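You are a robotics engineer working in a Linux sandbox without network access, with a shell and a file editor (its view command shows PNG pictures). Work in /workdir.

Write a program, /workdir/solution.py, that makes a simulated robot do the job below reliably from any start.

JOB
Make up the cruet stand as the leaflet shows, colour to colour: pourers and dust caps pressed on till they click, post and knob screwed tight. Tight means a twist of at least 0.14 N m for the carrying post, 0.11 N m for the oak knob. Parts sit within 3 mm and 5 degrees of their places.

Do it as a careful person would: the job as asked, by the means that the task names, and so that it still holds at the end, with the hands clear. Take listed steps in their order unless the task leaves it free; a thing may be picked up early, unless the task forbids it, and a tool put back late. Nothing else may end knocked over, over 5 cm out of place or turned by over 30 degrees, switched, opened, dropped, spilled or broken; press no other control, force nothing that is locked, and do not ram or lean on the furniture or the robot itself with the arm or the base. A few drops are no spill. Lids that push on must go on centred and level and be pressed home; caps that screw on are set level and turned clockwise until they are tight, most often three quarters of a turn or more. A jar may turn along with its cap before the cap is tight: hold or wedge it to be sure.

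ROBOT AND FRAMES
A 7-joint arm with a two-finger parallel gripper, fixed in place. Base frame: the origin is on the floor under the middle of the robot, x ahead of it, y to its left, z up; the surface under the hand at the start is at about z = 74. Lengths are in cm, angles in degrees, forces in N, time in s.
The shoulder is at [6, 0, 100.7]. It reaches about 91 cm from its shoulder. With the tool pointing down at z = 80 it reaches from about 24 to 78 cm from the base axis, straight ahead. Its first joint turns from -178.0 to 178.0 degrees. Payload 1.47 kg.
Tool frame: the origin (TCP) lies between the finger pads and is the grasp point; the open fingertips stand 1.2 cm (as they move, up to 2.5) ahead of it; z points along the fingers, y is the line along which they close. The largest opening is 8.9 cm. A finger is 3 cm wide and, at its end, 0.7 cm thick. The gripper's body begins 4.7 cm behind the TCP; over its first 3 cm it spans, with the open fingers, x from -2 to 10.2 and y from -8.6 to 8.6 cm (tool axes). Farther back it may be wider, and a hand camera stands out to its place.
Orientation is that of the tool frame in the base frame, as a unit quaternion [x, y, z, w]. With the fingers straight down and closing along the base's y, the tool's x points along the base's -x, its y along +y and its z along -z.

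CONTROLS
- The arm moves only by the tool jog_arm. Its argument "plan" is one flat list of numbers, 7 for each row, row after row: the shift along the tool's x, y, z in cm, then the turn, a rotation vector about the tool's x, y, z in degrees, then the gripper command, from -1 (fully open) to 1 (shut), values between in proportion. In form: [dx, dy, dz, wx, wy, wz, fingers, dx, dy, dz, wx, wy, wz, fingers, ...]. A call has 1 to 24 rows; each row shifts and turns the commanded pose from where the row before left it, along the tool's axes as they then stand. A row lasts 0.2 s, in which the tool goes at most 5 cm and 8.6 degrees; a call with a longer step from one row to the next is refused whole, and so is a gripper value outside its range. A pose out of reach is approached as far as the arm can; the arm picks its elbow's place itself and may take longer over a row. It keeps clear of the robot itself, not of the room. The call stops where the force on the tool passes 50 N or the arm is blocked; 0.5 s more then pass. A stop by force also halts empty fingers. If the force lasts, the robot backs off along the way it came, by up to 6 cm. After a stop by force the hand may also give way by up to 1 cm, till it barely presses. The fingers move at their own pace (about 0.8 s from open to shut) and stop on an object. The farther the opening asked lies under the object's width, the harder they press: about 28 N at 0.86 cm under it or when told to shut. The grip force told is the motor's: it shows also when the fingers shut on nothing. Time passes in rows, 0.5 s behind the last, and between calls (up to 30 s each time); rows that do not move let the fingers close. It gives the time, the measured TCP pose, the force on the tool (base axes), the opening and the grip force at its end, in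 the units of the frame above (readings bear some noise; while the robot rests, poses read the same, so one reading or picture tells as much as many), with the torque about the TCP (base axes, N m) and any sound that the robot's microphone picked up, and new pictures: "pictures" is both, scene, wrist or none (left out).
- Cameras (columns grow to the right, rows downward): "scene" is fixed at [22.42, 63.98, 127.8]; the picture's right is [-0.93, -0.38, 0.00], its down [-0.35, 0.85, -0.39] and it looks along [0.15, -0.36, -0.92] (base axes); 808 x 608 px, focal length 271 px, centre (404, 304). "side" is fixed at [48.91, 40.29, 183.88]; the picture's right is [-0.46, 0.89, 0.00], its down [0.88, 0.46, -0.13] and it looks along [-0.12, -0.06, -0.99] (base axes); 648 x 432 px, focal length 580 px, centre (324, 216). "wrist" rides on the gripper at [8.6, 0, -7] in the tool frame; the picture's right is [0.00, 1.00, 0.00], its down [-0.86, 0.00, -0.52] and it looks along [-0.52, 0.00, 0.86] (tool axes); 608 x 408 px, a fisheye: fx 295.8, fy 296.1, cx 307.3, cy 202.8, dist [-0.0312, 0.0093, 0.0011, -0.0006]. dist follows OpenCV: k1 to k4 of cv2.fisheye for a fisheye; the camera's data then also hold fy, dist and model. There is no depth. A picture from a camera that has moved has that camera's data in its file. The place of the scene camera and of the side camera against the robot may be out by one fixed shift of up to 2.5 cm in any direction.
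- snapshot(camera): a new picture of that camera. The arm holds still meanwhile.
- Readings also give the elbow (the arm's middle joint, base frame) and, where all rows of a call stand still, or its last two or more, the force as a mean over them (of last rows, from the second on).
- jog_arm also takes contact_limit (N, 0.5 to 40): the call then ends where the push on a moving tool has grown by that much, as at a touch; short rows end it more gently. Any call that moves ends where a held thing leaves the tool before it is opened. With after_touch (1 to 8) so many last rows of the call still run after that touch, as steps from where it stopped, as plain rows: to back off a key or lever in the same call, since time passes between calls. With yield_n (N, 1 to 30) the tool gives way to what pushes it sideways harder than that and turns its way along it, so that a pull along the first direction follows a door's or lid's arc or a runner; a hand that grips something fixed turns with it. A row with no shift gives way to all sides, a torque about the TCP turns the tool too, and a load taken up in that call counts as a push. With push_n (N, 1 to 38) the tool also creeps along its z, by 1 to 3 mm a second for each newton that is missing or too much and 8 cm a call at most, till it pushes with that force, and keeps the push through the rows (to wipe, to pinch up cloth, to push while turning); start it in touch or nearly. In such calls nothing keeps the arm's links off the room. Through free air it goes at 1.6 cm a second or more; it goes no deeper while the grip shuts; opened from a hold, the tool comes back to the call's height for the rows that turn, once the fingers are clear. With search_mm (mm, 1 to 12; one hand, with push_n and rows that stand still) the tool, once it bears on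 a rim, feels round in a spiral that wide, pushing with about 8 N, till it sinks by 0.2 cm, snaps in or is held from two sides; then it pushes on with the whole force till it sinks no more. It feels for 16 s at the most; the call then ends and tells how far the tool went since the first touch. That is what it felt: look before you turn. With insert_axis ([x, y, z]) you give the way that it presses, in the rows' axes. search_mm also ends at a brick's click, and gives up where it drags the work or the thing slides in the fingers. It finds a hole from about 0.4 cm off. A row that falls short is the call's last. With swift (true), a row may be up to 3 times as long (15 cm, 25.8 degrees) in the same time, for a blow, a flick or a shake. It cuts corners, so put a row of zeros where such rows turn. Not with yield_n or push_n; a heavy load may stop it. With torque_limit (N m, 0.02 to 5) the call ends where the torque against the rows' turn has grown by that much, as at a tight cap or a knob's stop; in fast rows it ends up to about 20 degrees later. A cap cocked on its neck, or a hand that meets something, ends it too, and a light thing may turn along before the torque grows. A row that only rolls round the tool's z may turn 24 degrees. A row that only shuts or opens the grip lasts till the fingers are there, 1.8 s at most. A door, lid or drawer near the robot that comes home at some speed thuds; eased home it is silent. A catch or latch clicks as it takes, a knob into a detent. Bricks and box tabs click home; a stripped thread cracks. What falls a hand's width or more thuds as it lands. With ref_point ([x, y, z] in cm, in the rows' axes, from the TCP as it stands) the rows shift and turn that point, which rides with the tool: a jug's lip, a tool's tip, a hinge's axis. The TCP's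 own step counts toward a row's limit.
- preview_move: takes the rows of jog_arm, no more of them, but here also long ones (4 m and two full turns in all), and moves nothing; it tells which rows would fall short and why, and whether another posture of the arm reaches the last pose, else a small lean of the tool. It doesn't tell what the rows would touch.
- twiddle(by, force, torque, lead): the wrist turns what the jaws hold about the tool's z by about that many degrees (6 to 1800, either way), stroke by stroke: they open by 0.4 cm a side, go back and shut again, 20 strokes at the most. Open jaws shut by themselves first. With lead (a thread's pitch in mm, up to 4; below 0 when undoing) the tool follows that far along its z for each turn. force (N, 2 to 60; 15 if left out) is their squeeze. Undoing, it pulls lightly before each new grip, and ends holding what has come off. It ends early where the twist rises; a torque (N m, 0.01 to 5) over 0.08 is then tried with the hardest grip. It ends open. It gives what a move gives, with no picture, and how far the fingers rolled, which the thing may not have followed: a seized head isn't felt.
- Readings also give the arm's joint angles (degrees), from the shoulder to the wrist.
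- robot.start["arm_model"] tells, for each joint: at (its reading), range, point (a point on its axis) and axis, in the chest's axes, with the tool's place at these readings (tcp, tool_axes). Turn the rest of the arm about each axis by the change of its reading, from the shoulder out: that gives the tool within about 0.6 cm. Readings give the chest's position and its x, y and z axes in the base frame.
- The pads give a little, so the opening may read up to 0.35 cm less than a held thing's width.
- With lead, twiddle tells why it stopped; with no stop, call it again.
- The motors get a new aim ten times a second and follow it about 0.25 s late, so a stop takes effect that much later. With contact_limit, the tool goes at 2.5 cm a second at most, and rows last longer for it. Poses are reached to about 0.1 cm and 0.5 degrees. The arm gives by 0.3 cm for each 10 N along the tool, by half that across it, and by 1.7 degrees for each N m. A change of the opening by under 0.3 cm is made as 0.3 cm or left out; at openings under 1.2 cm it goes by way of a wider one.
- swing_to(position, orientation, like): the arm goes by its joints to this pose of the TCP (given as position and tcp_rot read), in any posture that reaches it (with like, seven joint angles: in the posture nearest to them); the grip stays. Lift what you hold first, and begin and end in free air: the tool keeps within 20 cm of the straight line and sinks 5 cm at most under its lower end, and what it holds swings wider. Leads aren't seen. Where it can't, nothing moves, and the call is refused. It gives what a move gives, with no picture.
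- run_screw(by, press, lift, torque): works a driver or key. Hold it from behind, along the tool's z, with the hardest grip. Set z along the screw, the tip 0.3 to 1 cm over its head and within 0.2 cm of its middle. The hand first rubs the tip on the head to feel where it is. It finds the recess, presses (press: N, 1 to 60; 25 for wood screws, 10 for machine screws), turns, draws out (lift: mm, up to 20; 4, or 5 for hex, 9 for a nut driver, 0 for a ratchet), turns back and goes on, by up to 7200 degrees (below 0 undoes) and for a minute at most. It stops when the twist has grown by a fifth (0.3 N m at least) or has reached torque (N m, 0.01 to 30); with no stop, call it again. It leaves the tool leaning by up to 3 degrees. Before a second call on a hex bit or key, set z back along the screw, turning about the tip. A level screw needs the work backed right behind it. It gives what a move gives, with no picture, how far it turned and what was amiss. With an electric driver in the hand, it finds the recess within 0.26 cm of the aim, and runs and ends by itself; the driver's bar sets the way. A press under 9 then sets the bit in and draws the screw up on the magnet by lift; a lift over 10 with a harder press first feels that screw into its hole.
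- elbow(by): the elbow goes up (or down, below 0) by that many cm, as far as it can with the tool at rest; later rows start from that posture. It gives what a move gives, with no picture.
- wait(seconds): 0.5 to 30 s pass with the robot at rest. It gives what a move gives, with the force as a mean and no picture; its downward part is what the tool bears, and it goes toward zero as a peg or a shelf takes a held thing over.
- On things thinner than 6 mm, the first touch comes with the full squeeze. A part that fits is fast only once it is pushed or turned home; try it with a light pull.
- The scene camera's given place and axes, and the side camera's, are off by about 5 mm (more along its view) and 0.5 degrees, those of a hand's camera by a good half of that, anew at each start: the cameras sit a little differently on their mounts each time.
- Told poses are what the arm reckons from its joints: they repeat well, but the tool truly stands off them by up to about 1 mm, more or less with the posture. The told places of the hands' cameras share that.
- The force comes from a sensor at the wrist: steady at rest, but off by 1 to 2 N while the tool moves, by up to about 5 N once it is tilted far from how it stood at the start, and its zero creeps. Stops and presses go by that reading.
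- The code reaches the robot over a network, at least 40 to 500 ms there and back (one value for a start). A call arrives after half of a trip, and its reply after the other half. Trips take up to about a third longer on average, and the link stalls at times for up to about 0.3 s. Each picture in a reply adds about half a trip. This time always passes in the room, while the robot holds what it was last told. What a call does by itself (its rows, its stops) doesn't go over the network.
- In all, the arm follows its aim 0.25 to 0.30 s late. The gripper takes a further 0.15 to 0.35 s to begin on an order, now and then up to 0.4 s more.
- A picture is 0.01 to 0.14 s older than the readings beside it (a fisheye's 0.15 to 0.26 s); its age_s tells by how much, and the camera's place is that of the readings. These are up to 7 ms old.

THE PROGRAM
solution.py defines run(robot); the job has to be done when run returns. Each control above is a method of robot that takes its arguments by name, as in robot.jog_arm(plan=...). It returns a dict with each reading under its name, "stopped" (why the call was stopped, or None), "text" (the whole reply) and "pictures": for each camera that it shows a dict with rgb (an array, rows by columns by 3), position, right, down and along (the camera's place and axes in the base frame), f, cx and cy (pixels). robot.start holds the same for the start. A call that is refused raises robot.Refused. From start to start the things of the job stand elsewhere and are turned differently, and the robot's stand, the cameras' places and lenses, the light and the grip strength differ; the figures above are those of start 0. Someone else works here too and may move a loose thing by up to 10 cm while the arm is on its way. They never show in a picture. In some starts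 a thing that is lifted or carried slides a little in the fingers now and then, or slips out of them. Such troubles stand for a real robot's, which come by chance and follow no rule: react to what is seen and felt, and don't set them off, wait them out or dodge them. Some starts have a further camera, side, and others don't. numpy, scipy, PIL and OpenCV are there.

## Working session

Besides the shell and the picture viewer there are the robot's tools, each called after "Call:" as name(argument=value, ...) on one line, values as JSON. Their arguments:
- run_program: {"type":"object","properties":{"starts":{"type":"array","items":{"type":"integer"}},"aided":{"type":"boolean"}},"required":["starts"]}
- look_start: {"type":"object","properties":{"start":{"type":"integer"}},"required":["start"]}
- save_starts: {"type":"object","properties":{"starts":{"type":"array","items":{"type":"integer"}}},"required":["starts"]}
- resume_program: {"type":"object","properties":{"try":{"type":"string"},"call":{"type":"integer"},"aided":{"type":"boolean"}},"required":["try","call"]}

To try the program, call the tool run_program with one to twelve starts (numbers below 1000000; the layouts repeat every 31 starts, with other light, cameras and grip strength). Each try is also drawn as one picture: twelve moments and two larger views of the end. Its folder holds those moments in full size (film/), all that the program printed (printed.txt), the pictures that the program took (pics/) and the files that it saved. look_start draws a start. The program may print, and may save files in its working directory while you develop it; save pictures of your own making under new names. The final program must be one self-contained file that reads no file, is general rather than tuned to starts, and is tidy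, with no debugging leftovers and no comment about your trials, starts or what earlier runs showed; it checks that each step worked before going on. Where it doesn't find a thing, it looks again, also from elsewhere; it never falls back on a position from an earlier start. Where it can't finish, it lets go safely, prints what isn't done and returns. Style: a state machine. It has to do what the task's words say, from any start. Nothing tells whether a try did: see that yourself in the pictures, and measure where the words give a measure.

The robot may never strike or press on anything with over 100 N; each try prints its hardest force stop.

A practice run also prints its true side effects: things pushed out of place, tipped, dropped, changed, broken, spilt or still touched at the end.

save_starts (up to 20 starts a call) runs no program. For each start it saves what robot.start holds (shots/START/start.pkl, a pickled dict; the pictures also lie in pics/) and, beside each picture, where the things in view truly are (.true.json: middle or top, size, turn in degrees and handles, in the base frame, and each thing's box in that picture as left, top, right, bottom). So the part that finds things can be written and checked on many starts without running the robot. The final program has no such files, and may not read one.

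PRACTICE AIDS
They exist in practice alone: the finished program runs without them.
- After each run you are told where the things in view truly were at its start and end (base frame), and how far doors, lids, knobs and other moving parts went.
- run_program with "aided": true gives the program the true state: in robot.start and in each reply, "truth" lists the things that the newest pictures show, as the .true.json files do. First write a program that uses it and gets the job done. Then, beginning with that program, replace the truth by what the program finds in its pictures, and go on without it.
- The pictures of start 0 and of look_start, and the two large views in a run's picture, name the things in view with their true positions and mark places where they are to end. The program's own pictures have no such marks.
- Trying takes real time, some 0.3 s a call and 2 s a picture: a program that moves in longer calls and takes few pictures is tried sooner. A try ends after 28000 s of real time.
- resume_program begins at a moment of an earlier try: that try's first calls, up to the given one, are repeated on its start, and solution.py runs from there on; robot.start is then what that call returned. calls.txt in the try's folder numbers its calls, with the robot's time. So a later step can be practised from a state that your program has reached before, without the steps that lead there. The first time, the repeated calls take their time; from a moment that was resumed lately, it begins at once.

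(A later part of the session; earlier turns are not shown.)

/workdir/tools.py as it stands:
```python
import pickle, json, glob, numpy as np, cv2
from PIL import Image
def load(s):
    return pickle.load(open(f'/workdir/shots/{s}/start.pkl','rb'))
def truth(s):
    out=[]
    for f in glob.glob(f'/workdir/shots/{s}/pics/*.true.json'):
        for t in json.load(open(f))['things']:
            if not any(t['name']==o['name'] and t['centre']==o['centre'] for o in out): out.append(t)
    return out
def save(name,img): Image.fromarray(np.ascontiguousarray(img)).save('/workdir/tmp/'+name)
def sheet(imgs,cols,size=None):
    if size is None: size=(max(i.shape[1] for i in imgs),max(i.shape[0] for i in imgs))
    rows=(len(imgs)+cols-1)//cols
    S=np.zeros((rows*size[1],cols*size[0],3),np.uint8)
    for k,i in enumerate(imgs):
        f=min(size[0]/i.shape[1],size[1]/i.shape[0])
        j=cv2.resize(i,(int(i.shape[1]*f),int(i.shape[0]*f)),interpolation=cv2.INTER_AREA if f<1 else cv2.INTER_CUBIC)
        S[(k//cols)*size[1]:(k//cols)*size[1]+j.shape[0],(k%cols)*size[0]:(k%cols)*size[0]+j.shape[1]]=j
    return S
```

View /workdir/tmp/a.png

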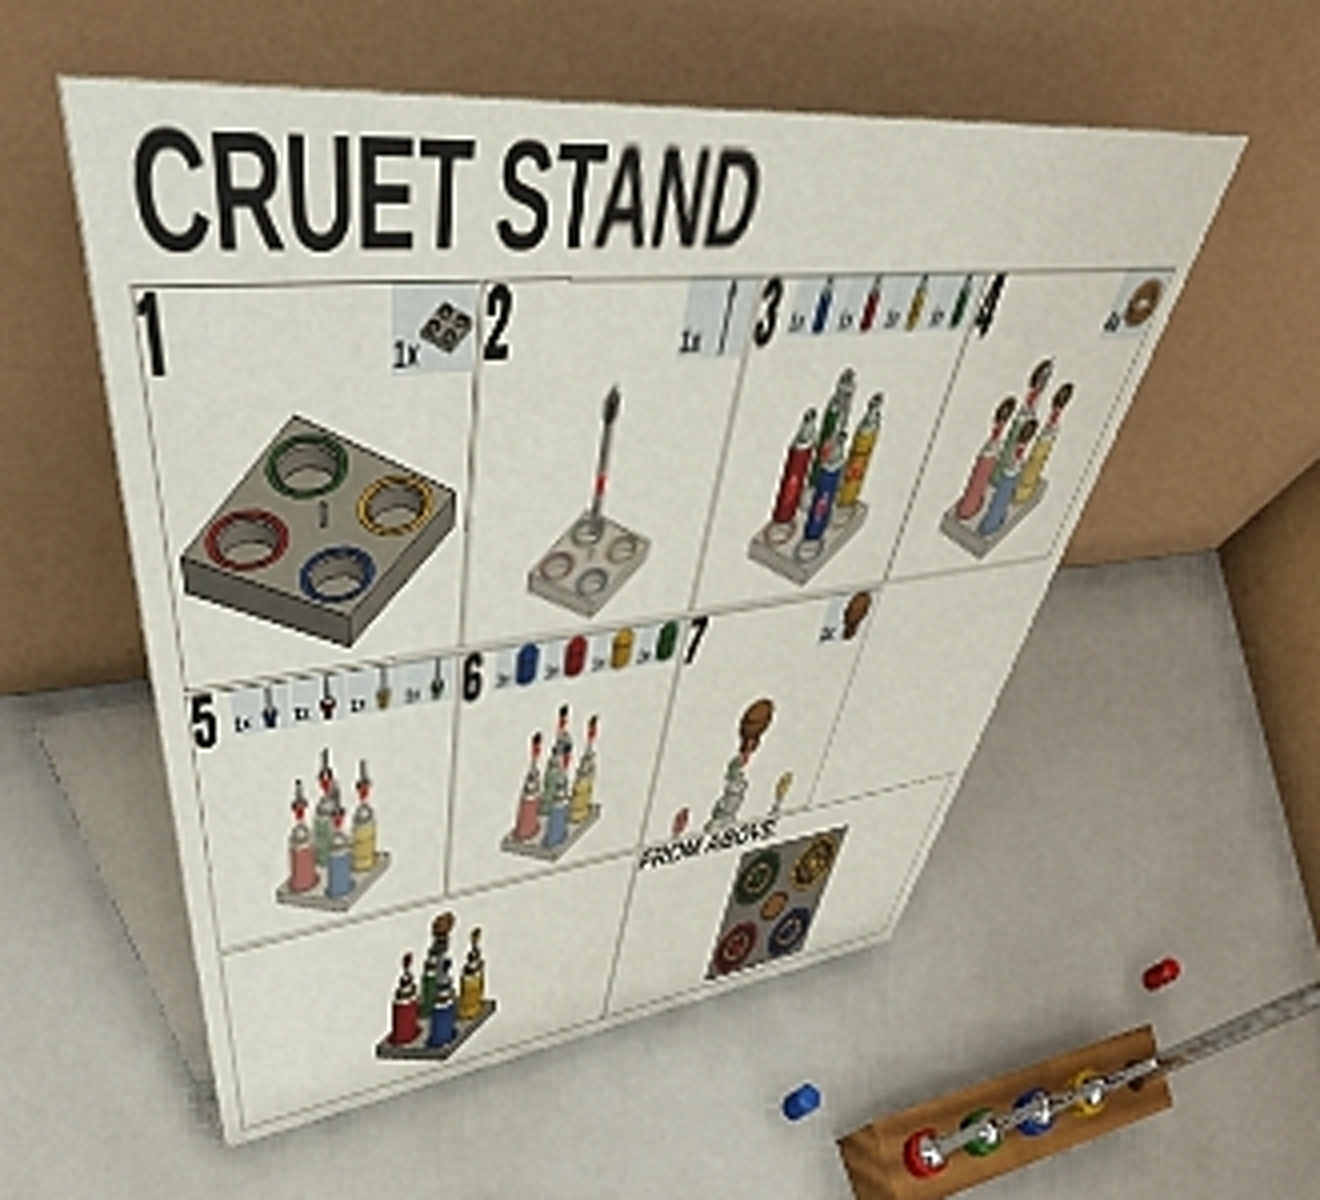

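View /workdir/tmp/b.png

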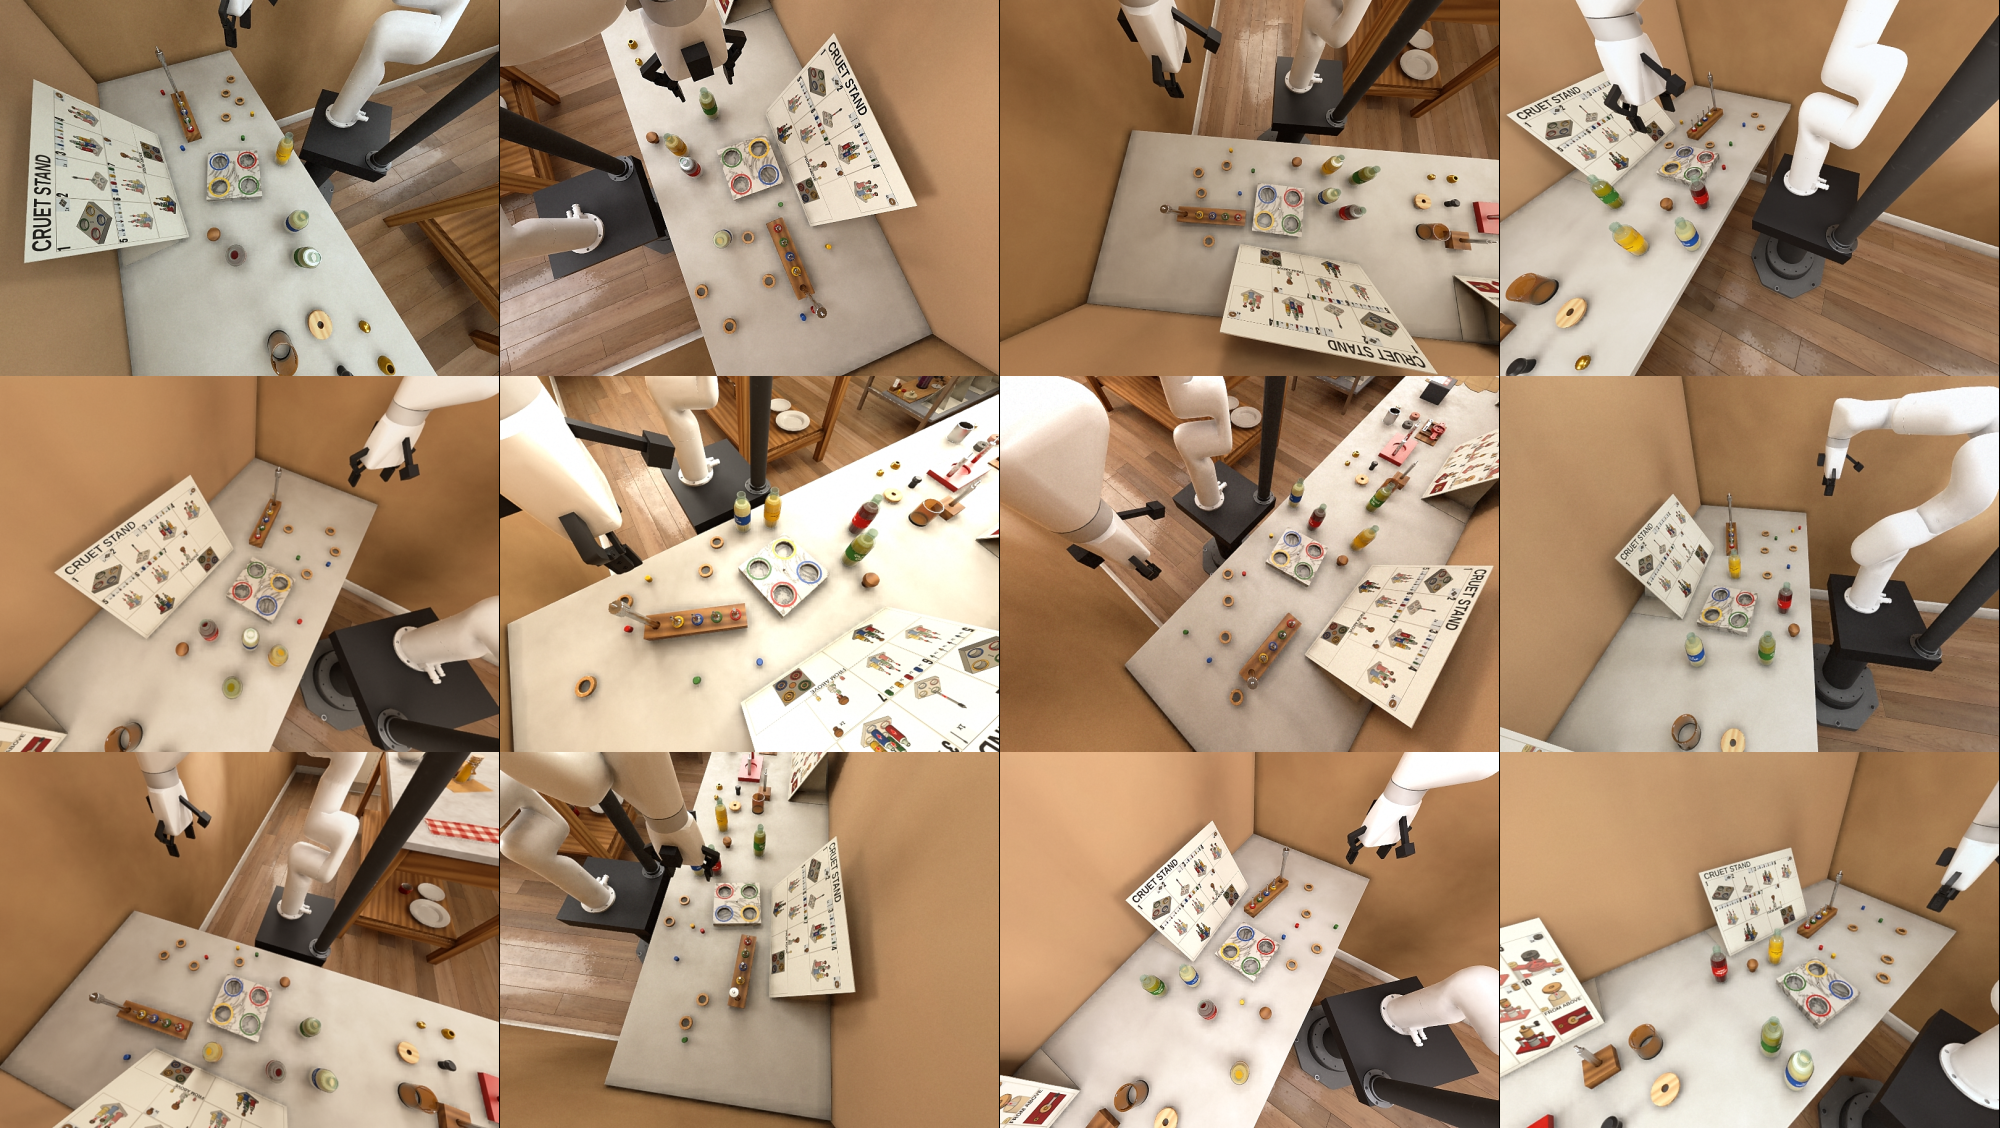

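```bash
cd /workdir; python3 -c "
from tools import *
import collections
allr=collections.defaultdict(list)
for i in range(31):
    T=truth(i)
    d={t['name']:t for t in T}
    b=d.get('marble cruet base'); p=d.get('carrying post'); 
    pr=[t for t in T if 'pourer' in t['name']]
    print(i,len(T),'base',b and (b['centre'][:2],b['yaw']),'post',p and (p['centre'],p['yaw']),'pourer yaw',[t['yaw'] for t in pr][:1])
    for t in T:
        k=t['name'].split()[-1]
        allr[k].append((np.hypot(t['centre'][0]-6,t['centre'][1]),t['size'],t['foot_top_z'],t['name']))
for k,v in allr.items():
    print(k,len(v),min(a[0] for a in v),max(a[0] for a in v),set((tuple(a[1]),tuple(a[2]),a[3]) for a in v))
"; python3 -c "import matplotlib; print(matplotlib.__version__)"; pip list 2>/dev/null
```

```text
0 16 base ([35.4, 41.6], 26.0) post ([70.6, 17.8, 84.7], -135.0) pourer yaw [-45.0]
1 16 base ([6.2, 57.8], 87.0) post ([46.6, 58.4, 84.7], -90.0) pourer yaw [0.0]
2 16 base ([12.3, 57.7], -2.0) post ([45.3, 62.6, 84.7], -88.0) pourer yaw [2.0]
3 16 base ([48.0, 9.5], 4.0) post ([57.5, -27.3, 84.7], 180.0) pourer yaw [-90.0]
4 16 base ([34.8, 40.7], -134.0) post ([70.6, 25.9, 84.7], -126.0) pourer yaw [-36.0]
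5 16 base ([1.8, 49.6], -171.0) post ([35.9, 46.1, 84.7], -113.0) pourer yaw [-23.0]
6 16 base ([4.0, 44.7], -81.0) post ([44.6, 56.6, 84.7], -92.0) pourer yaw [-2.0]
7 16 base ([54.3, 12.8], -5.0) post ([64.9, -39.3, 84.7], -167.0) pourer yaw [-77.0]
8 16 base ([12.0, 49.0], 0.0) post ([46.4, 63.1, 84.7], -87.0) pourer yaw [3.0]
9 16 base ([1.8, 54.2], 8.0) post ([36.0, 59.6, 84.7], -92.0) pourer yaw [-2.0]
10 16 base ([38.8, 43.6], 41.0) post ([68.1, 22.3, 84.7], -145.0) pourer yaw [-55.0]
11 16 base ([41.8, 10.5], -94.0) post ([65.1, -27.2, 84.7], -172.0) pourer yaw [-82.0]
12 16 base ([50.6, 36.4], -76.0) post ([54.3, -1.0, 84.7], 164.0) pourer yaw [-106.0]
13 16 base ([4.1, 60.8], -5.0) post ([37.3, 62.5, 84.7], -90.0) pourer yaw [0.0]
14 16 base ([2.4, 50.8], -2.0) post ([35.4, 62.4, 84.7], -91.0) pourer yaw [-1.0]
15 16 base ([24.1, 51.1], -46.0) post ([56.4, 32.0, 84.7], -135.0) pourer yaw [-45.0]
16 16 base ([46.1, 6.4], -167.0) post ([57.6, -27.1, 84.7], -177.0) pourer yaw [-87.0]
17 16 base ([5.7, 55.7], -104.0) post ([43.6, 63.8, 84.7], -87.0) pourer yaw [3.0]
18 16 base ([3.1, 48.2], -13.0) post ([41.3, 56.3, 84.7], -100.0) pourer yaw [-10.0]
19 16 base ([49.4, 21.2], -89.0) post ([65.2, -20.0, 84.7], -178.0) pourer yaw [-88.0]
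20 16 base ([29.3, 40.8], 30.0) post ([69.4, 21.3, 84.7], -133.0) pourer yaw [-43.0]
21 16 base ([3.9, 56.5], -5.0) post ([42.8, 62.5, 84.7], -90.0) pourer yaw [0.0]
22 16 base ([7.8, 51.2], -3.0) post ([42.3, 57.5, 84.7], -90.0) pourer yaw [0.0]
23 16 base ([32.4, 37.9], -123.0) post ([70.7, 18.5, 84.7], -146.0) pourer yaw [-56.0]
24 16 base ([32.3, 50.8], 39.0) post ([65.0, 25.8, 84.7], -133.0) pourer yaw [-43.0]
25 16 base ([2.6, 62.9], 94.0) post ([45.3, 66.3, 84.7], -83.0) pourer yaw [7.0]
26 16 base ([4.3, 49.2], 57.0) post ([46.3, 58.0, 84.7], -92.0) pourer yaw [-2.0]
27 16 base ([42.6, 5.8], -173.0) post ([57.0, -27.8, 84.7], -179.0) pourer yaw [-89.0]
28 16 base ([47.5, 6.5], -164.0) post ([55.6, -30.5, 84.7], 174.0) pourer yaw [-96.0]
29 16 base ([50.5, 9.8], -89.0) post ([60.0, -28.2, 84.7], 177.0) pourer yaw [-93.0]
30 16 base ([45.0, 49.3], 138.0) post ([71.2, 26.0, 84.7], -140.0) pourer yaw [-50.0]
base 31 37.05671329192593 62.991824866406276 {((17.4, 17.4, 4.2), (74.0, 78.2), 'marble cruet base')}
cruet 124 28.488067677538258 83.61010704454337 {((4.8, 4.8, 13.8), (74.0, 87.8), 'rice vinegar cruet'), ((4.8, 4.8, 13.8), (74.0, 87.8), 'olive oil cruet'), ((4.8, 4.8, 13.8), (74.0, 87.8), 'sunflower oil cruet'), ((4.8, 4.8, 13.8), (74.0, 87.8), 'wine vinegar cruet')}
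collar 124 23.503404008781366 80.80445532271101 {((4.0, 4.0, 1.1), (74.0, 75.1), 'cork drip collar')}
post 31 48.31035085776132 77.07256321156056 {((2.4, 2.4, 20.4), (74.5, 94.9), 'carrying post')}
pourer 93 49.868827938903884 73.88748202503588 {((2.6, 2.6, 7.2), (75.4, 82.6), 'yellow pourer'), ((2.6, 2.6, 7.2), (75.4, 82.6), 'red pourer'), ((2.6, 2.6, 7.2), (75.4, 82.6), 'green pourer')}
cap 93 29.298464123567978 81.8797288710704 {((1.5, 1.5, 1.8), (74.0, 75.8), 'yellow dust cap'), ((1.5, 1.5, 1.8), (74.0, 75.8), 'red dust cap'), ((1.5, 1.5, 1.8), (74.0, 75.8), 'green dust cap')}Traceback (most recent call last):
  File "<string>", line 1, in <module>
    import matplotlib; print(matplotlib.__version__)
    ^^^^^^^^^^^^^^^^^
ModuleNotFoundError: No module named 'matplotlib'
```

```bash
cd /workdir; cat >> tools.py <<'E'
def proj(cam,P):
    P=np.asarray(P,float); d=P-np.asarray(cam['position'])
    x=d@np.asarray(cam['right']); y=d@np.asarray(cam['down']); z=d@np.asarray(cam['along'])
    if cam.get('model')=='fisheye':
        r=np.hypot(x,y); th=np.arctan2(r,z); k=cam['dist']
        td=th*(1+k[0]*th**2+k[1]*th**4+k[2]*th**6+k[3]*th**8); s=td/np.maximum(r,1e-9)
        return np.stack([cam['cx']+cam['f']*x*s,cam['cy']+cam['fy']*y*s],-1)
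    z=np.where(z>1e-3,z,1e-3)
    return np.stack([cam['cx']+cam['f']*x/z,cam['cy']+cam['f']*y/z],-1)
def ortho(cam,c,ang,w,h,res,z=74):
    u,v=np.meshgrid((np.arange(w)-w/2)*res,(h/2-np.arange(h))*res)
    ca,sa=np.cos(ang),np.sin(ang)
    P=np.stack([c[0]+ca*u-sa*v,c[1]+sa*u+ca*v,np.full_like(u,z)],-1)
    q=proj(cam,P).astype(np.float32)
    return cv2.remap(cam['rgb'],q[...,0],q[...,1],cv2.INTER_CUBIC)
E
python3 -c "
from tools import *
ims=[]
for i in range(31):
    s=load(i); T=truth(i)
    yaw=np.radians([t['yaw'] for t in T if 'pourer' in t['name']][0])
    ca,sa=np.cos(yaw),np.sin(yaw)
    c=np.array([6,0])+np.array([-sa,ca])*50+np.array([ca,sa])*10
    res=0.25;w,h=480,360
    im=ortho(s['pictures']['side'],c,yaw,w,h,res).copy()
    def px(p):
        d=np.array(p[:2])-c
        return (int(w/2+(d@[ca,sa])/res),int(h/2-(d@[-sa,ca])/res))
    for t in T: cv2.circle(im,px(t['centre']),int(t['size'][0]/2/res)+2,(255,0,255),1)
    cv2.circle(im,px([6,0]),int(75/res),(0,0,255),1)
    cv2.putText(im,str(i),(5,25),0,0.8,(255,0,0),2)
    ims.append(im)
save('a.png',sheet(ims[:16],4)); save('b.png',sheet(ims[16:],4))
"
```

```text
(no output)
```

View /workdir/tmp/a.png

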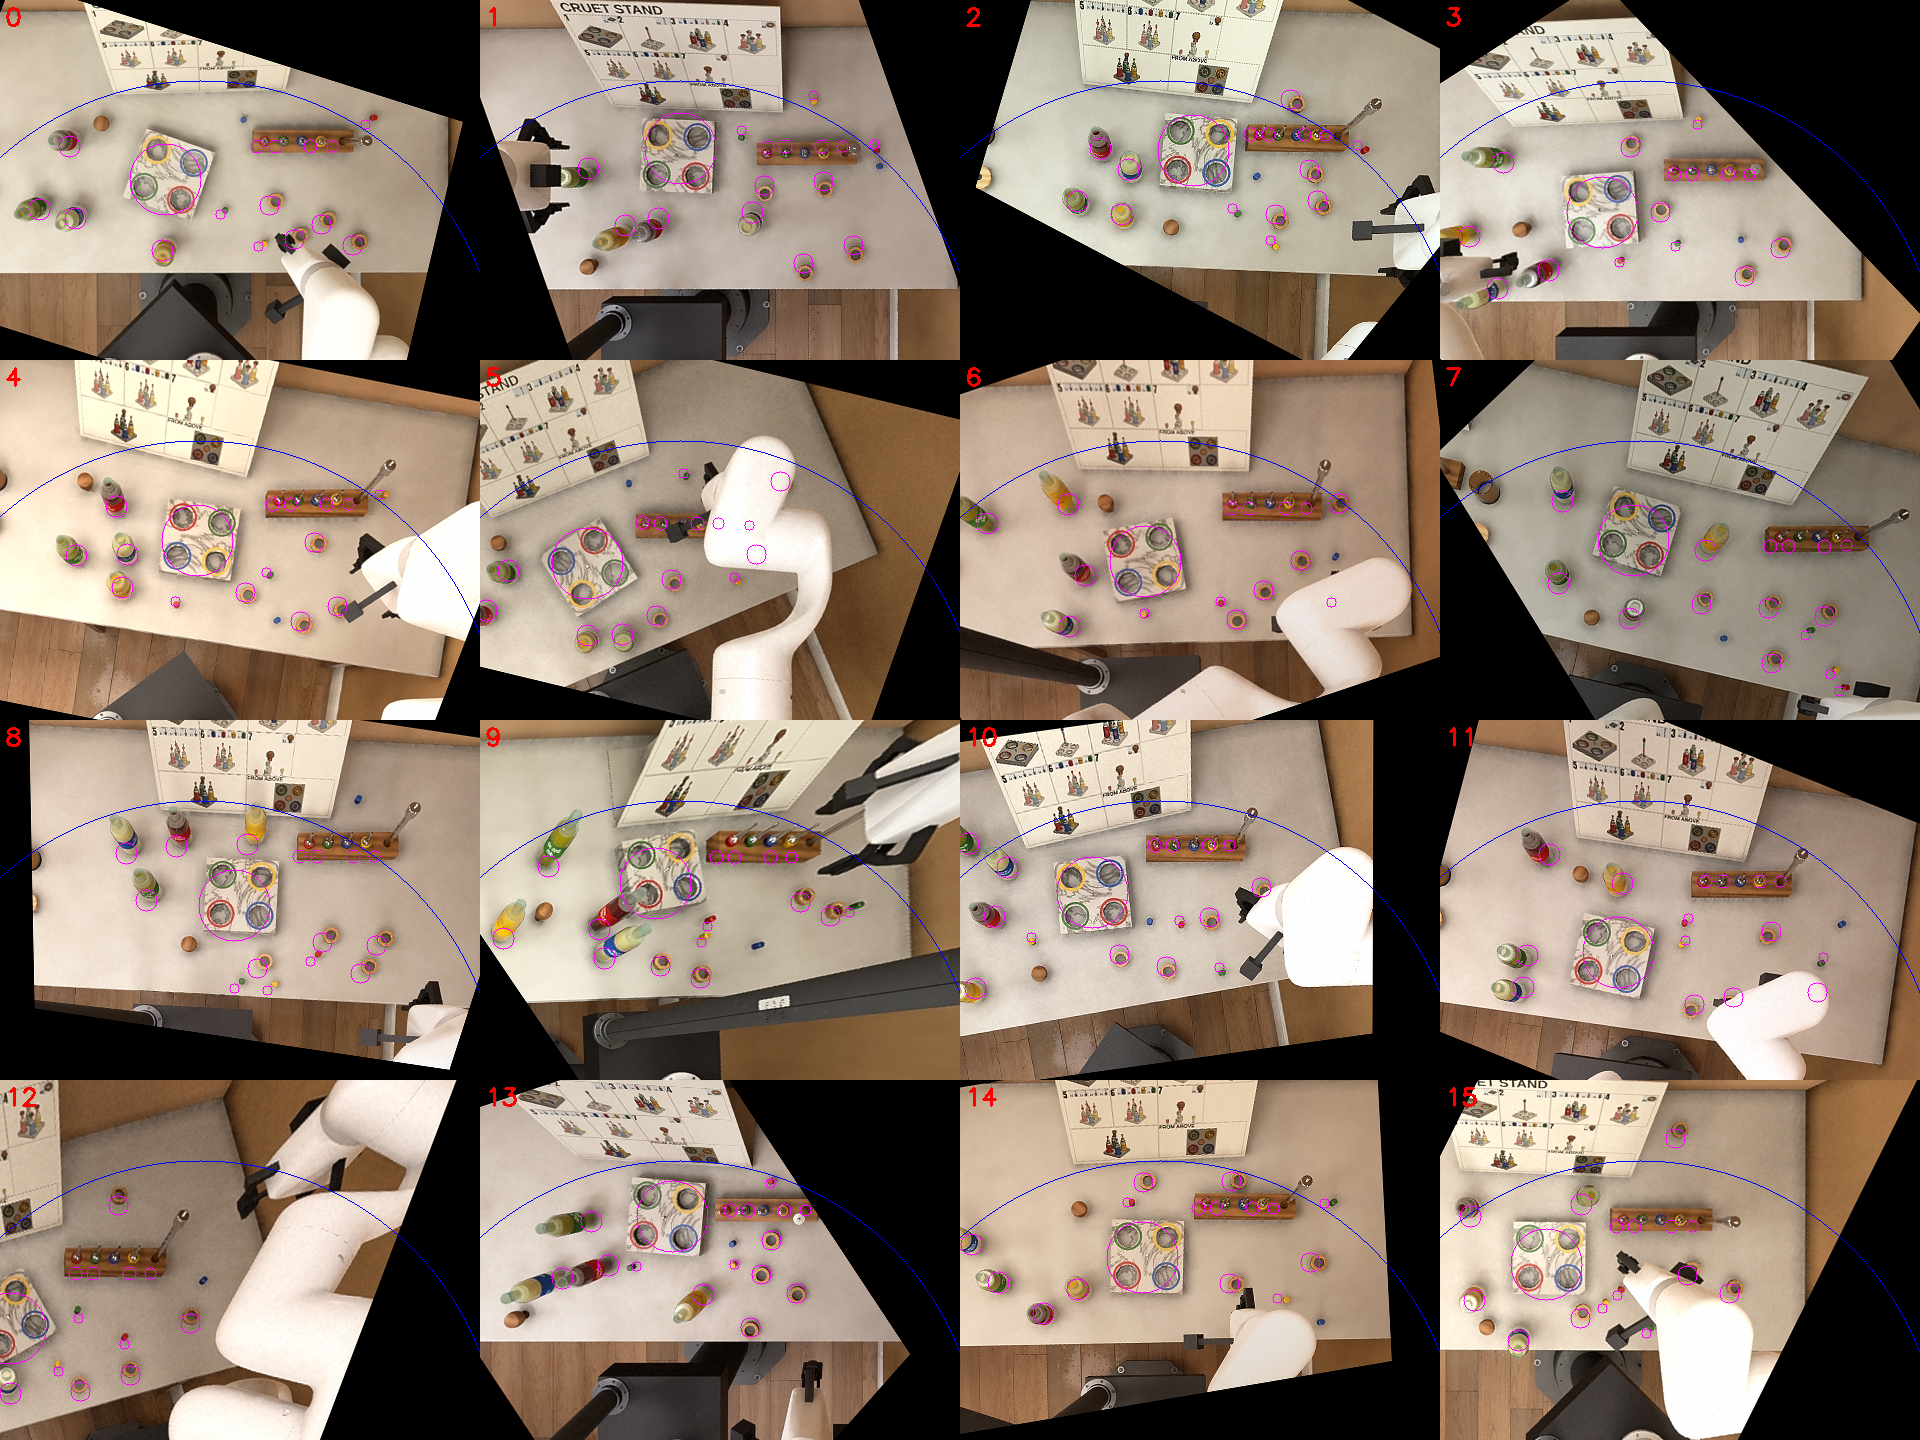

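View /workdir/tmp/b.png

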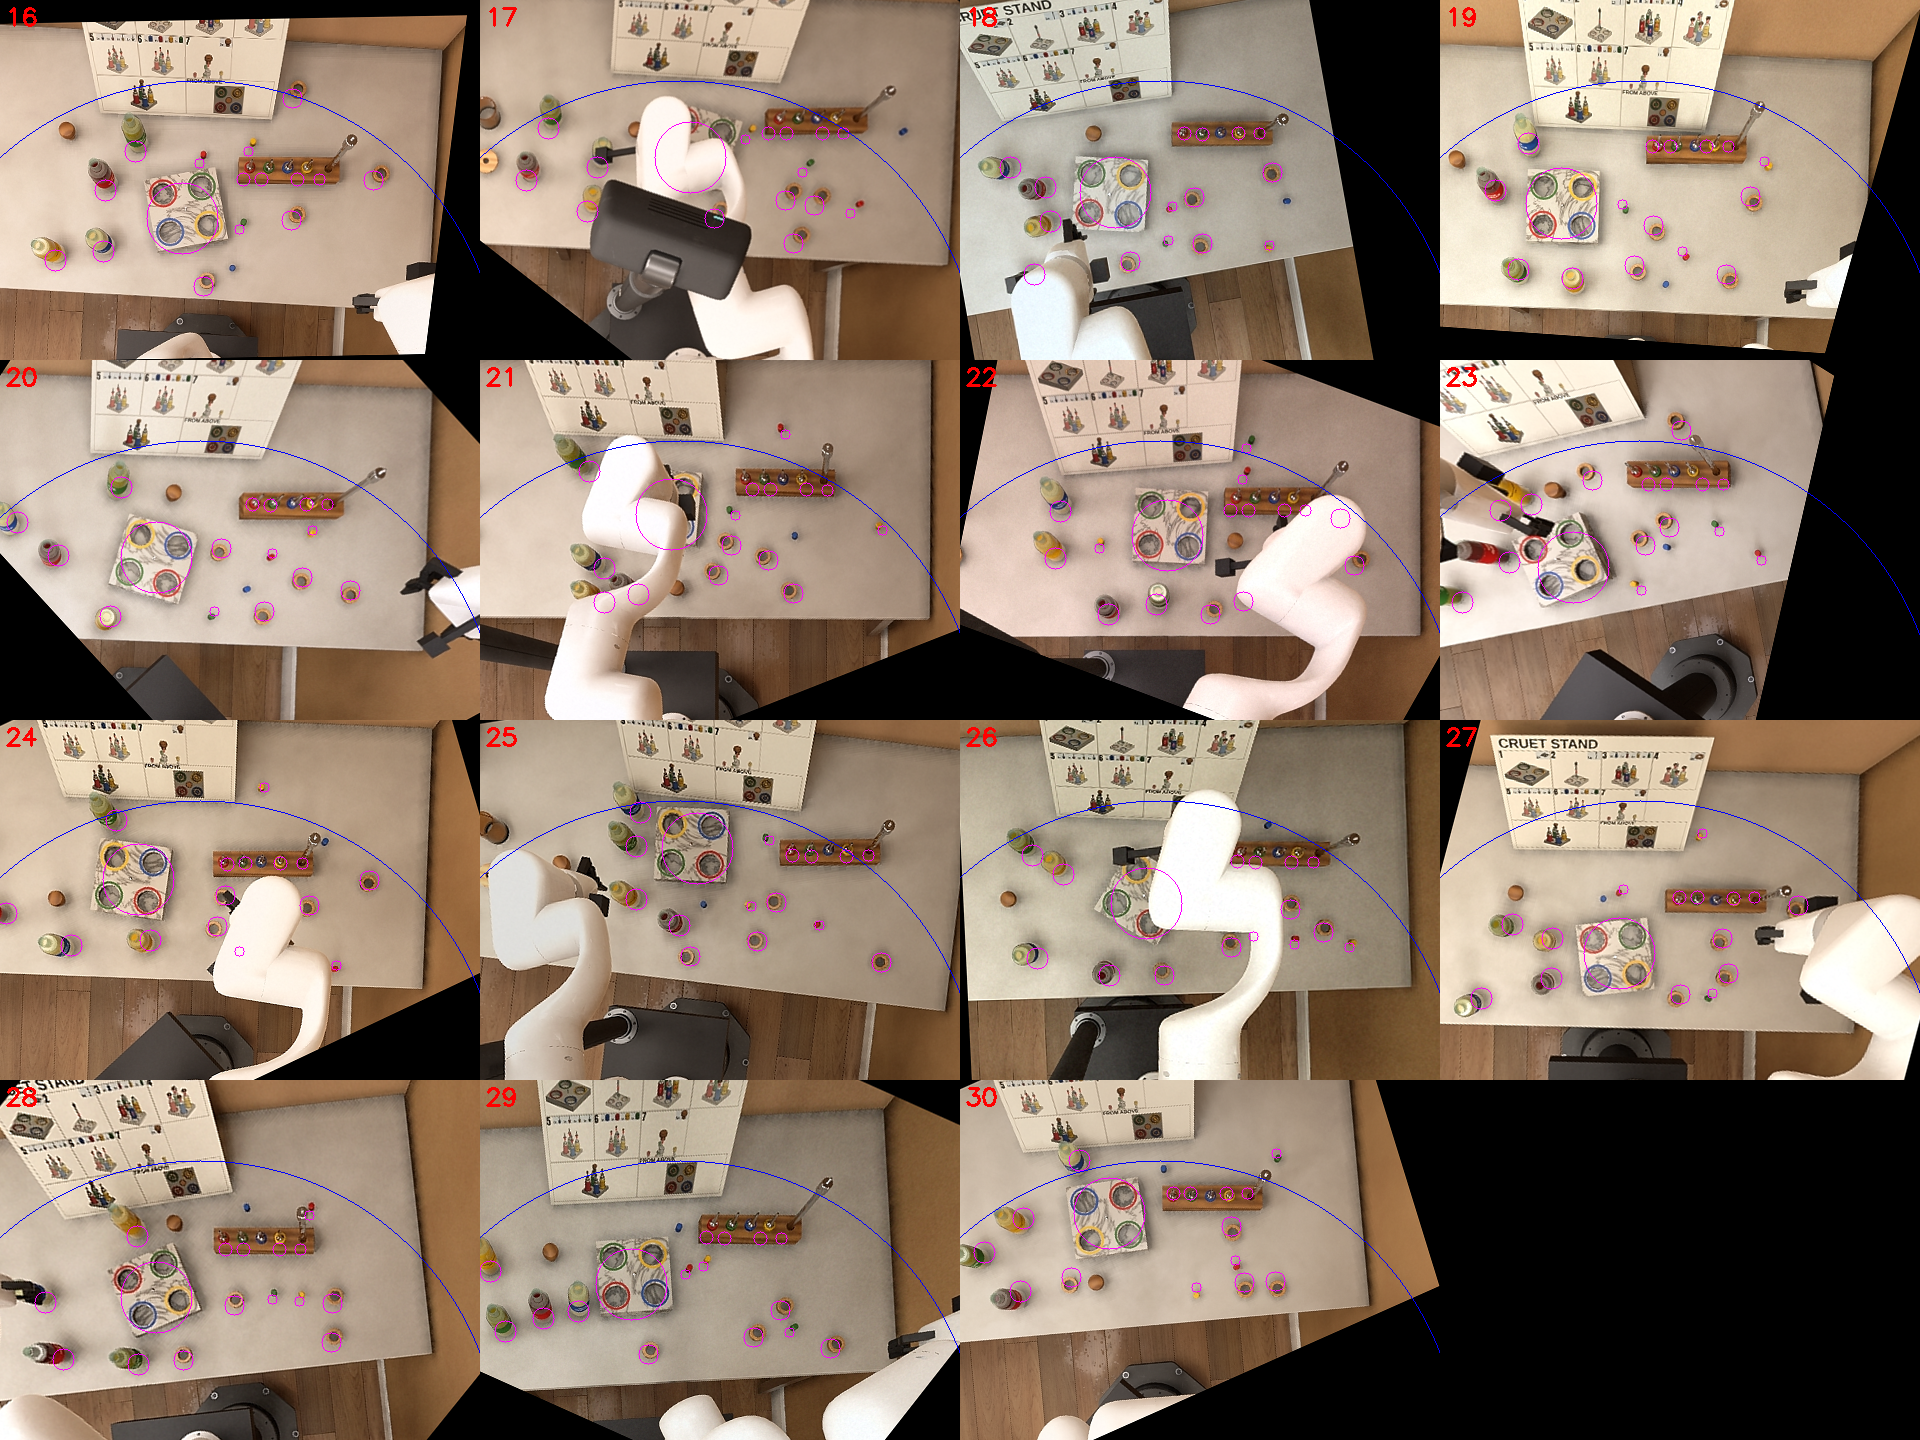

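```bash
cd /workdir; cat > lib0.py <<'E'
import numpy as np, math, time, pickle
from scipy.spatial.transform import Rotation as Rot
def down(yaw, lean=0.0, toward=0.0):
    """tool x points along azimuth yaw (deg); z down"""
    a=math.radians(yaw)
    x=np.array([math.cos(a),math.sin(a),0]); z=np.array([0,0,-1.0]); R=np.stack([x,np.cross(z,x),z],1)
    t=math.radians(toward)
    return Rot.from_rotvec(math.radians(lean)*np.array([math.sin(t),-math.cos(t),0])).as_matrix()@R
class Arm:
    def __init__(s,robot):
        s.r=robot; s.grip=-1; s.take(robot.start)
    def take(s,o):
        s.o=o; s.p=np.array(o['position'],float); s.R=Rot.from_quat(o['tcp_rot']).as_matrix(); s.q=np.array(o['joint angles']); return o
    def rows(s,p,R,step=4.5,turn=8,p0=None,R0=None):
        p0=s.p if p0 is None else p0; R0=s.R if R0 is None else R0
        w=Rot.from_matrix(R0.T@R).as_rotvec(degrees=True)
        n=max(1,math.ceil(np.linalg.norm(p-p0)/step),math.ceil(np.linalg.norm(w)/turn))
        out=[]
        for i in range(n):
            Ri=R0@Rot.from_rotvec(w*i/n,degrees=True).as_matrix()
            out.append([*(Ri.T@(p-p0)/n),*(w/n),s.grip])
        return out
    def run(s,rows,**kw):
        pics=kw.pop('pictures',None)
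        while rows:
            k=dict(kw)
            if len(rows)<=24 and pics: k['pictures']=pics
            o=s.take(s.r.jog_arm(plan=[float(v) for r in rows[:24] for v in r],**k)); rows=rows[24:]
            if o['stopped']: print('STOP',o['stopped']); break
        return s.o
    def move(s,p,R=None,step=4.5,turn=8,**kw):
        R=s.R if R is None else R; p=np.array(p,float)
        o=s.run(s.rows(p,R,step,turn),**kw)
        print('move',np.round(p,2),'err',np.round(s.p-p,2),np.round(Rot.from_matrix(s.R@R.T).as_rotvec(degrees=True),2),'q',s.q,'F',o['ft_force'],'t',o['time'],'w',o['width'])
        return o
    def fingers(s,g,**kw):
        s.grip=g; return s.run([[0,0,0,0,0,0,g]],**kw)
E
cat lib0.py > solution.py; cat >> solution.py <<'E'
def run(robot):
    a=Arm(robot)
    T={t['name']:np.array(t['centre']) for t in robot.start['truth']}
    print(robot.start.keys())
    b=T['marble cruet base']
    o=a.move([b[0],b[1],105],down(200),pictures='both')
    print(o['text']); print(o.keys())
    o=a.move([b[0],b[1],88],down(220),pictures='both')
    o=robot.snapshot(camera='wrist'); print(o['text'],o.keys())
    o=robot.snapshot(camera='side')
    a.move([b[0],b[1],82],down(220),pictures='wrist')
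    a.move([b[0],b[1],104],down(220))
    c=T['cork drip collar']
    a.move([c[0],c[1],104],down(220))
    a.move([c[0],c[1],80],down(220),pictures='wrist')
    a.move([c[0],c[1],76],down(220),pictures='wrist')
    a.move([c[0],c[1],90],down(220))
    c=T['yellow dust cap']
    a.move([c[0],c[1],90],down(220))
    a.move([c[0],c[1],80],down(220),pictures='wrist')
    a.move([c[0],c[1],76],down(220),pictures='wrist')
    a.move([c[0],c[1],104],down(220))
    c=T['green pourer']
    a.move([c[0],c[1],104],down(225))
    a.move([c[0],c[1],88],down(225),pictures='wrist')
    a.move([c[0]-5,c[1]-5,82],down(225,25,45),pictures='wrist')
    a.move([c[0]-5,c[1]-5,104],down(225))
    c=T['carrying post']
    a.move([c[0],c[1],104],down(225),pictures='wrist')
    a.move([c[0],c[1],97],down(225),pictures='wrist')
    a.move([c[0]-6,c[1]-6,97],down(225,25,45),pictures='wrist')
    a.move([c[0]-6,c[1]-6,84],down(225,25,45),pictures='wrist')
    a.move([c[0]-6,c[1]-6,104],down(225))
    c=T['rice vinegar cruet']
    a.move([c[0],c[1],104],down(250),pictures='both')
    a.move([c[0],c[1],92],down(250),pictures='wrist')
    a.move([c[0],c[1],87],down(250),pictures='both')
    a.move([c[0],c[1],104],down(250))
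    a.move([31.5,60,104],down(250))
    a.move([31.5,60,85],down(250),pictures='both')
    for g in (0,0.5,0.8,1):
        o=a.fingers(g,pictures='wrist'); print(g,o['width'],o['gripper_force'],o['time'])
    a.move([31.5,60,104],down(250))
    print(robot.preview_move(plan=[0,0,0,0,0,100,1,0,0,0,0,0,100,1])['text'])
    print(robot.preview_move(plan=[-40,0,0,0,0,0,1]))
E
```

```text
(no output)
```

Call:
run_program(starts=[0], aided=true)

```text
start 0: the program ran to its end; ended at 68 s after 36 calls; force stops 0; side effects: none; picture: runs/003_start0/film.png
truly, at the start (base frame, cm): marble cruet base middle [35.4, 41.6, 76.1], turned 26.0 degrees; olive oil cruet middle [7.8, 58.4, 80.9], turned -162.0 degrees; cork drip collar middle [56.7, -3.1, 74.5], turned -57.0 degrees; sunflower oil cruet middle [22.3, 29.5, 80.9], turned -19.0 degrees; cork drip collar middle [55.0, 6.1, 74.5], turned -150.0 degrees; wine vinegar cruet middle [24.2, 64.4, 80.9], turned 113.0 degrees; cork drip collar middle [47.5, 8.2, 74.5], turned -54.0 degrees; rice vinegar cruet middle [12.5, 50.5, 80.9], turned 54.0 degrees; cork drip collar middle [49.1, 18.5, 74.5], turned -105.0 degrees; carrying post middle [70.6, 17.8, 84.7], turned -135.0 degrees; green pourer middle [60.5, 27.9, 79.0], turned -45.0 degrees; green dust cap middle [38.8, 25.7, 74.9], turned 132.0 degrees; yellow pourer middle [66.8, 21.6, 79.0], turned -45.0 degrees; yellow dust cap middle [39.9, 13.2, 74.9], turned 151.0 degrees; red pourer middle [57.3, 31.1, 79.0], turned -45.0 degrees; red dust cap middle [80.5, 16.0, 74.9], turned 84.0 degrees
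truly, at the end (base frame, cm): marble cruet base middle [35.4, 41.6, 76.1], turned 26.0 degrees; olive oil cruet middle [7.8, 58.4, 80.9], turned -162.0 degrees; cork drip collar middle [56.7, -3.1, 74.5], turned -57.0 degrees; sunflower oil cruet middle [22.3, 29.5, 80.9], turned -19.0 degrees; cork drip collar middle [55.0, 6.1, 74.5], turned -150.0 degrees; wine vinegar cruet middle [24.2, 64.4, 80.9], turned 113.0 degrees; cork drip collar middle [47.5, 8.2, 74.5], turned -54.0 degrees; rice vinegar cruet middle [12.5, 50.5, 80.9], turned 54.0 degrees; cork drip collar middle [49.1, 18.5, 74.5], turned -105.0 degrees; carrying post middle [70.6, 17.8, 84.7], turned -135.0 degrees; green pourer middle [60.5, 27.9, 79.0], turned -45.0 degrees; green dust cap middle [38.8, 25.7, 74.9], turned 132.0 degrees; yellow pourer middle [66.8, 21.6, 79.0], turned -45.0 degrees; yellow dust cap middle [39.9, 13.2, 74.9], turned 151.0 degrees; red pourer middle [57.3, 31.1, 79.0], turned -45.0 degrees; red dust cap middle [80.5, 16.0, 74.9], turned 84.0 degrees
 end (1 is at the shoulder); short by 39.1 cm and 0.0 degrees; no clear posture reaches the last pose from here)', 'would fall short': 'row 1 (row 1: joint 7 at its end (1 is at the shoulder); short by 39.1 cm and 0.0 degrees; no clear posture reaches the last pose from here)', 'truth': [{'name': 'marble cruet base', 'centre': [35.4, 41.6, 76.1], 'size': [17.4, 17.4, 4.2], 'yaw': 26.0, 'tilt': 0, 'foot_top_z': [74.0, 78.2]}, {'name': 'olive oil cruet', 'centre': [7.8, 58.4, 80.9], 'size': [4.8, 4.8, 13.8], 'yaw': -162.0, 'tilt': 0, 'foot_top_z': [74.0, 87.8]}, {'name': 'cork drip collar', 'centre': [56.7, -3.1, 74.5], 'size': [4.0, 4.0, 1.1], 'yaw': -57.0, 'tilt': 0, 'foot_top_z': [74.0, 75.1]}, {'name': 'sunflower oil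 cruet', 'centre': [22.3, 29.5, 80.9], 'size': [4.8, 4.8, 13.8], 'yaw': -19.0, 'tilt': 0, 'foot_top_z': [74.0, 87.8]}, {'name': 'cork drip collar', 'centre': [55.0, 6.1, 74.5], 'size': [4.0, 4.0, 1.1], 'yaw': -150.0, 'tilt': 0, 'foot_top_z': [74.0, 75.1]}, {'name': 'wine vinegar cruet', 'centre': [24.2, 64.4, 80.9], 'size': [4.8, 4.8, 13.8], 'yaw': 113.0, 'tilt': 0, 'foot_top_z': [74.0, 87.8]}, {'name': 'cork drip collar', 'centre': [47.5, 8.2, 74.5], 'size': [4.0, 4.0, 1.1], 'yaw': -54.0, 'tilt': 0, 'foot_top_z': [74.0, 75.1]}, {'name': 'rice vinegar cruet', 'centre': [12.5, 50.5, 80.9], 'size': [4.8, 4.8, 13.8], 'yaw': 54.0, 'tilt': 0, 'foot_top_z': [74.0, 87.8]}, {'name': 'cork drip collar', 'centre': [49.1, 18.5, 74.5], 'size': [4.0, 4.0, 1.1], 'yaw': -105.0, 'tilt': 0, 'foot_top_z': [74.0, 75.1]}, {'name': 'carrying post', 'centre': [70.6, 17.8, 84.7], 'size': [2.4, 2.4, 20.4], 'yaw': -135.0, 'tilt': 0, 'foot_top_z': [74.5, 94.9]}, {'name': 'green pourer', 'centre': [60.5, 27.9, 79.0], 'size': [2.6, 2.6, 7.2], 'yaw': -45.0, 'tilt': 0, 'foot_top_z': [75.4, 82.6]}, {'name': 'yellow pourer', 'centre': [66.8, 21.6, 79.0], 'size': [2.6, 2.6, 7.2], 'yaw': -45.0, 'tilt': 0, 'foot_top_z': [75.4, 82.6]}, {'name': 'yellow dust cap', 'centre': [39.9, 13.2, 74.9], 'size': [1.5, 1.5, 1.8], 'yaw': 151.0, 'tilt': 0, 'foot_top_z': [74.0, 75.8]}, {'name': 'red pourer', 'centre': [57.3, 31.1, 79.0], 'size': [2.6, 2.6, 7.2], 'yaw': -45.0, 'tilt': 0, 'foot_top_z': [75.4, 82.6]}, {'name': 'red dust cap', 'centre': [80.5, 16.0, 74.9], 'size': [1.5, 1.5, 1.8], 'yaw': 84.0, 'tilt': 0, 'foot_top_z': [74.0, 75.8]}, {'name': 'blue pourer', 'centre': [63.6, 24.8, 79.0], 'size': [2.6, 2.6, 7.2], 'yaw': -45.0, 'tilt': 0, 'foot_top_z': [75.4, 82.6]}], 'pictures': {}}
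```

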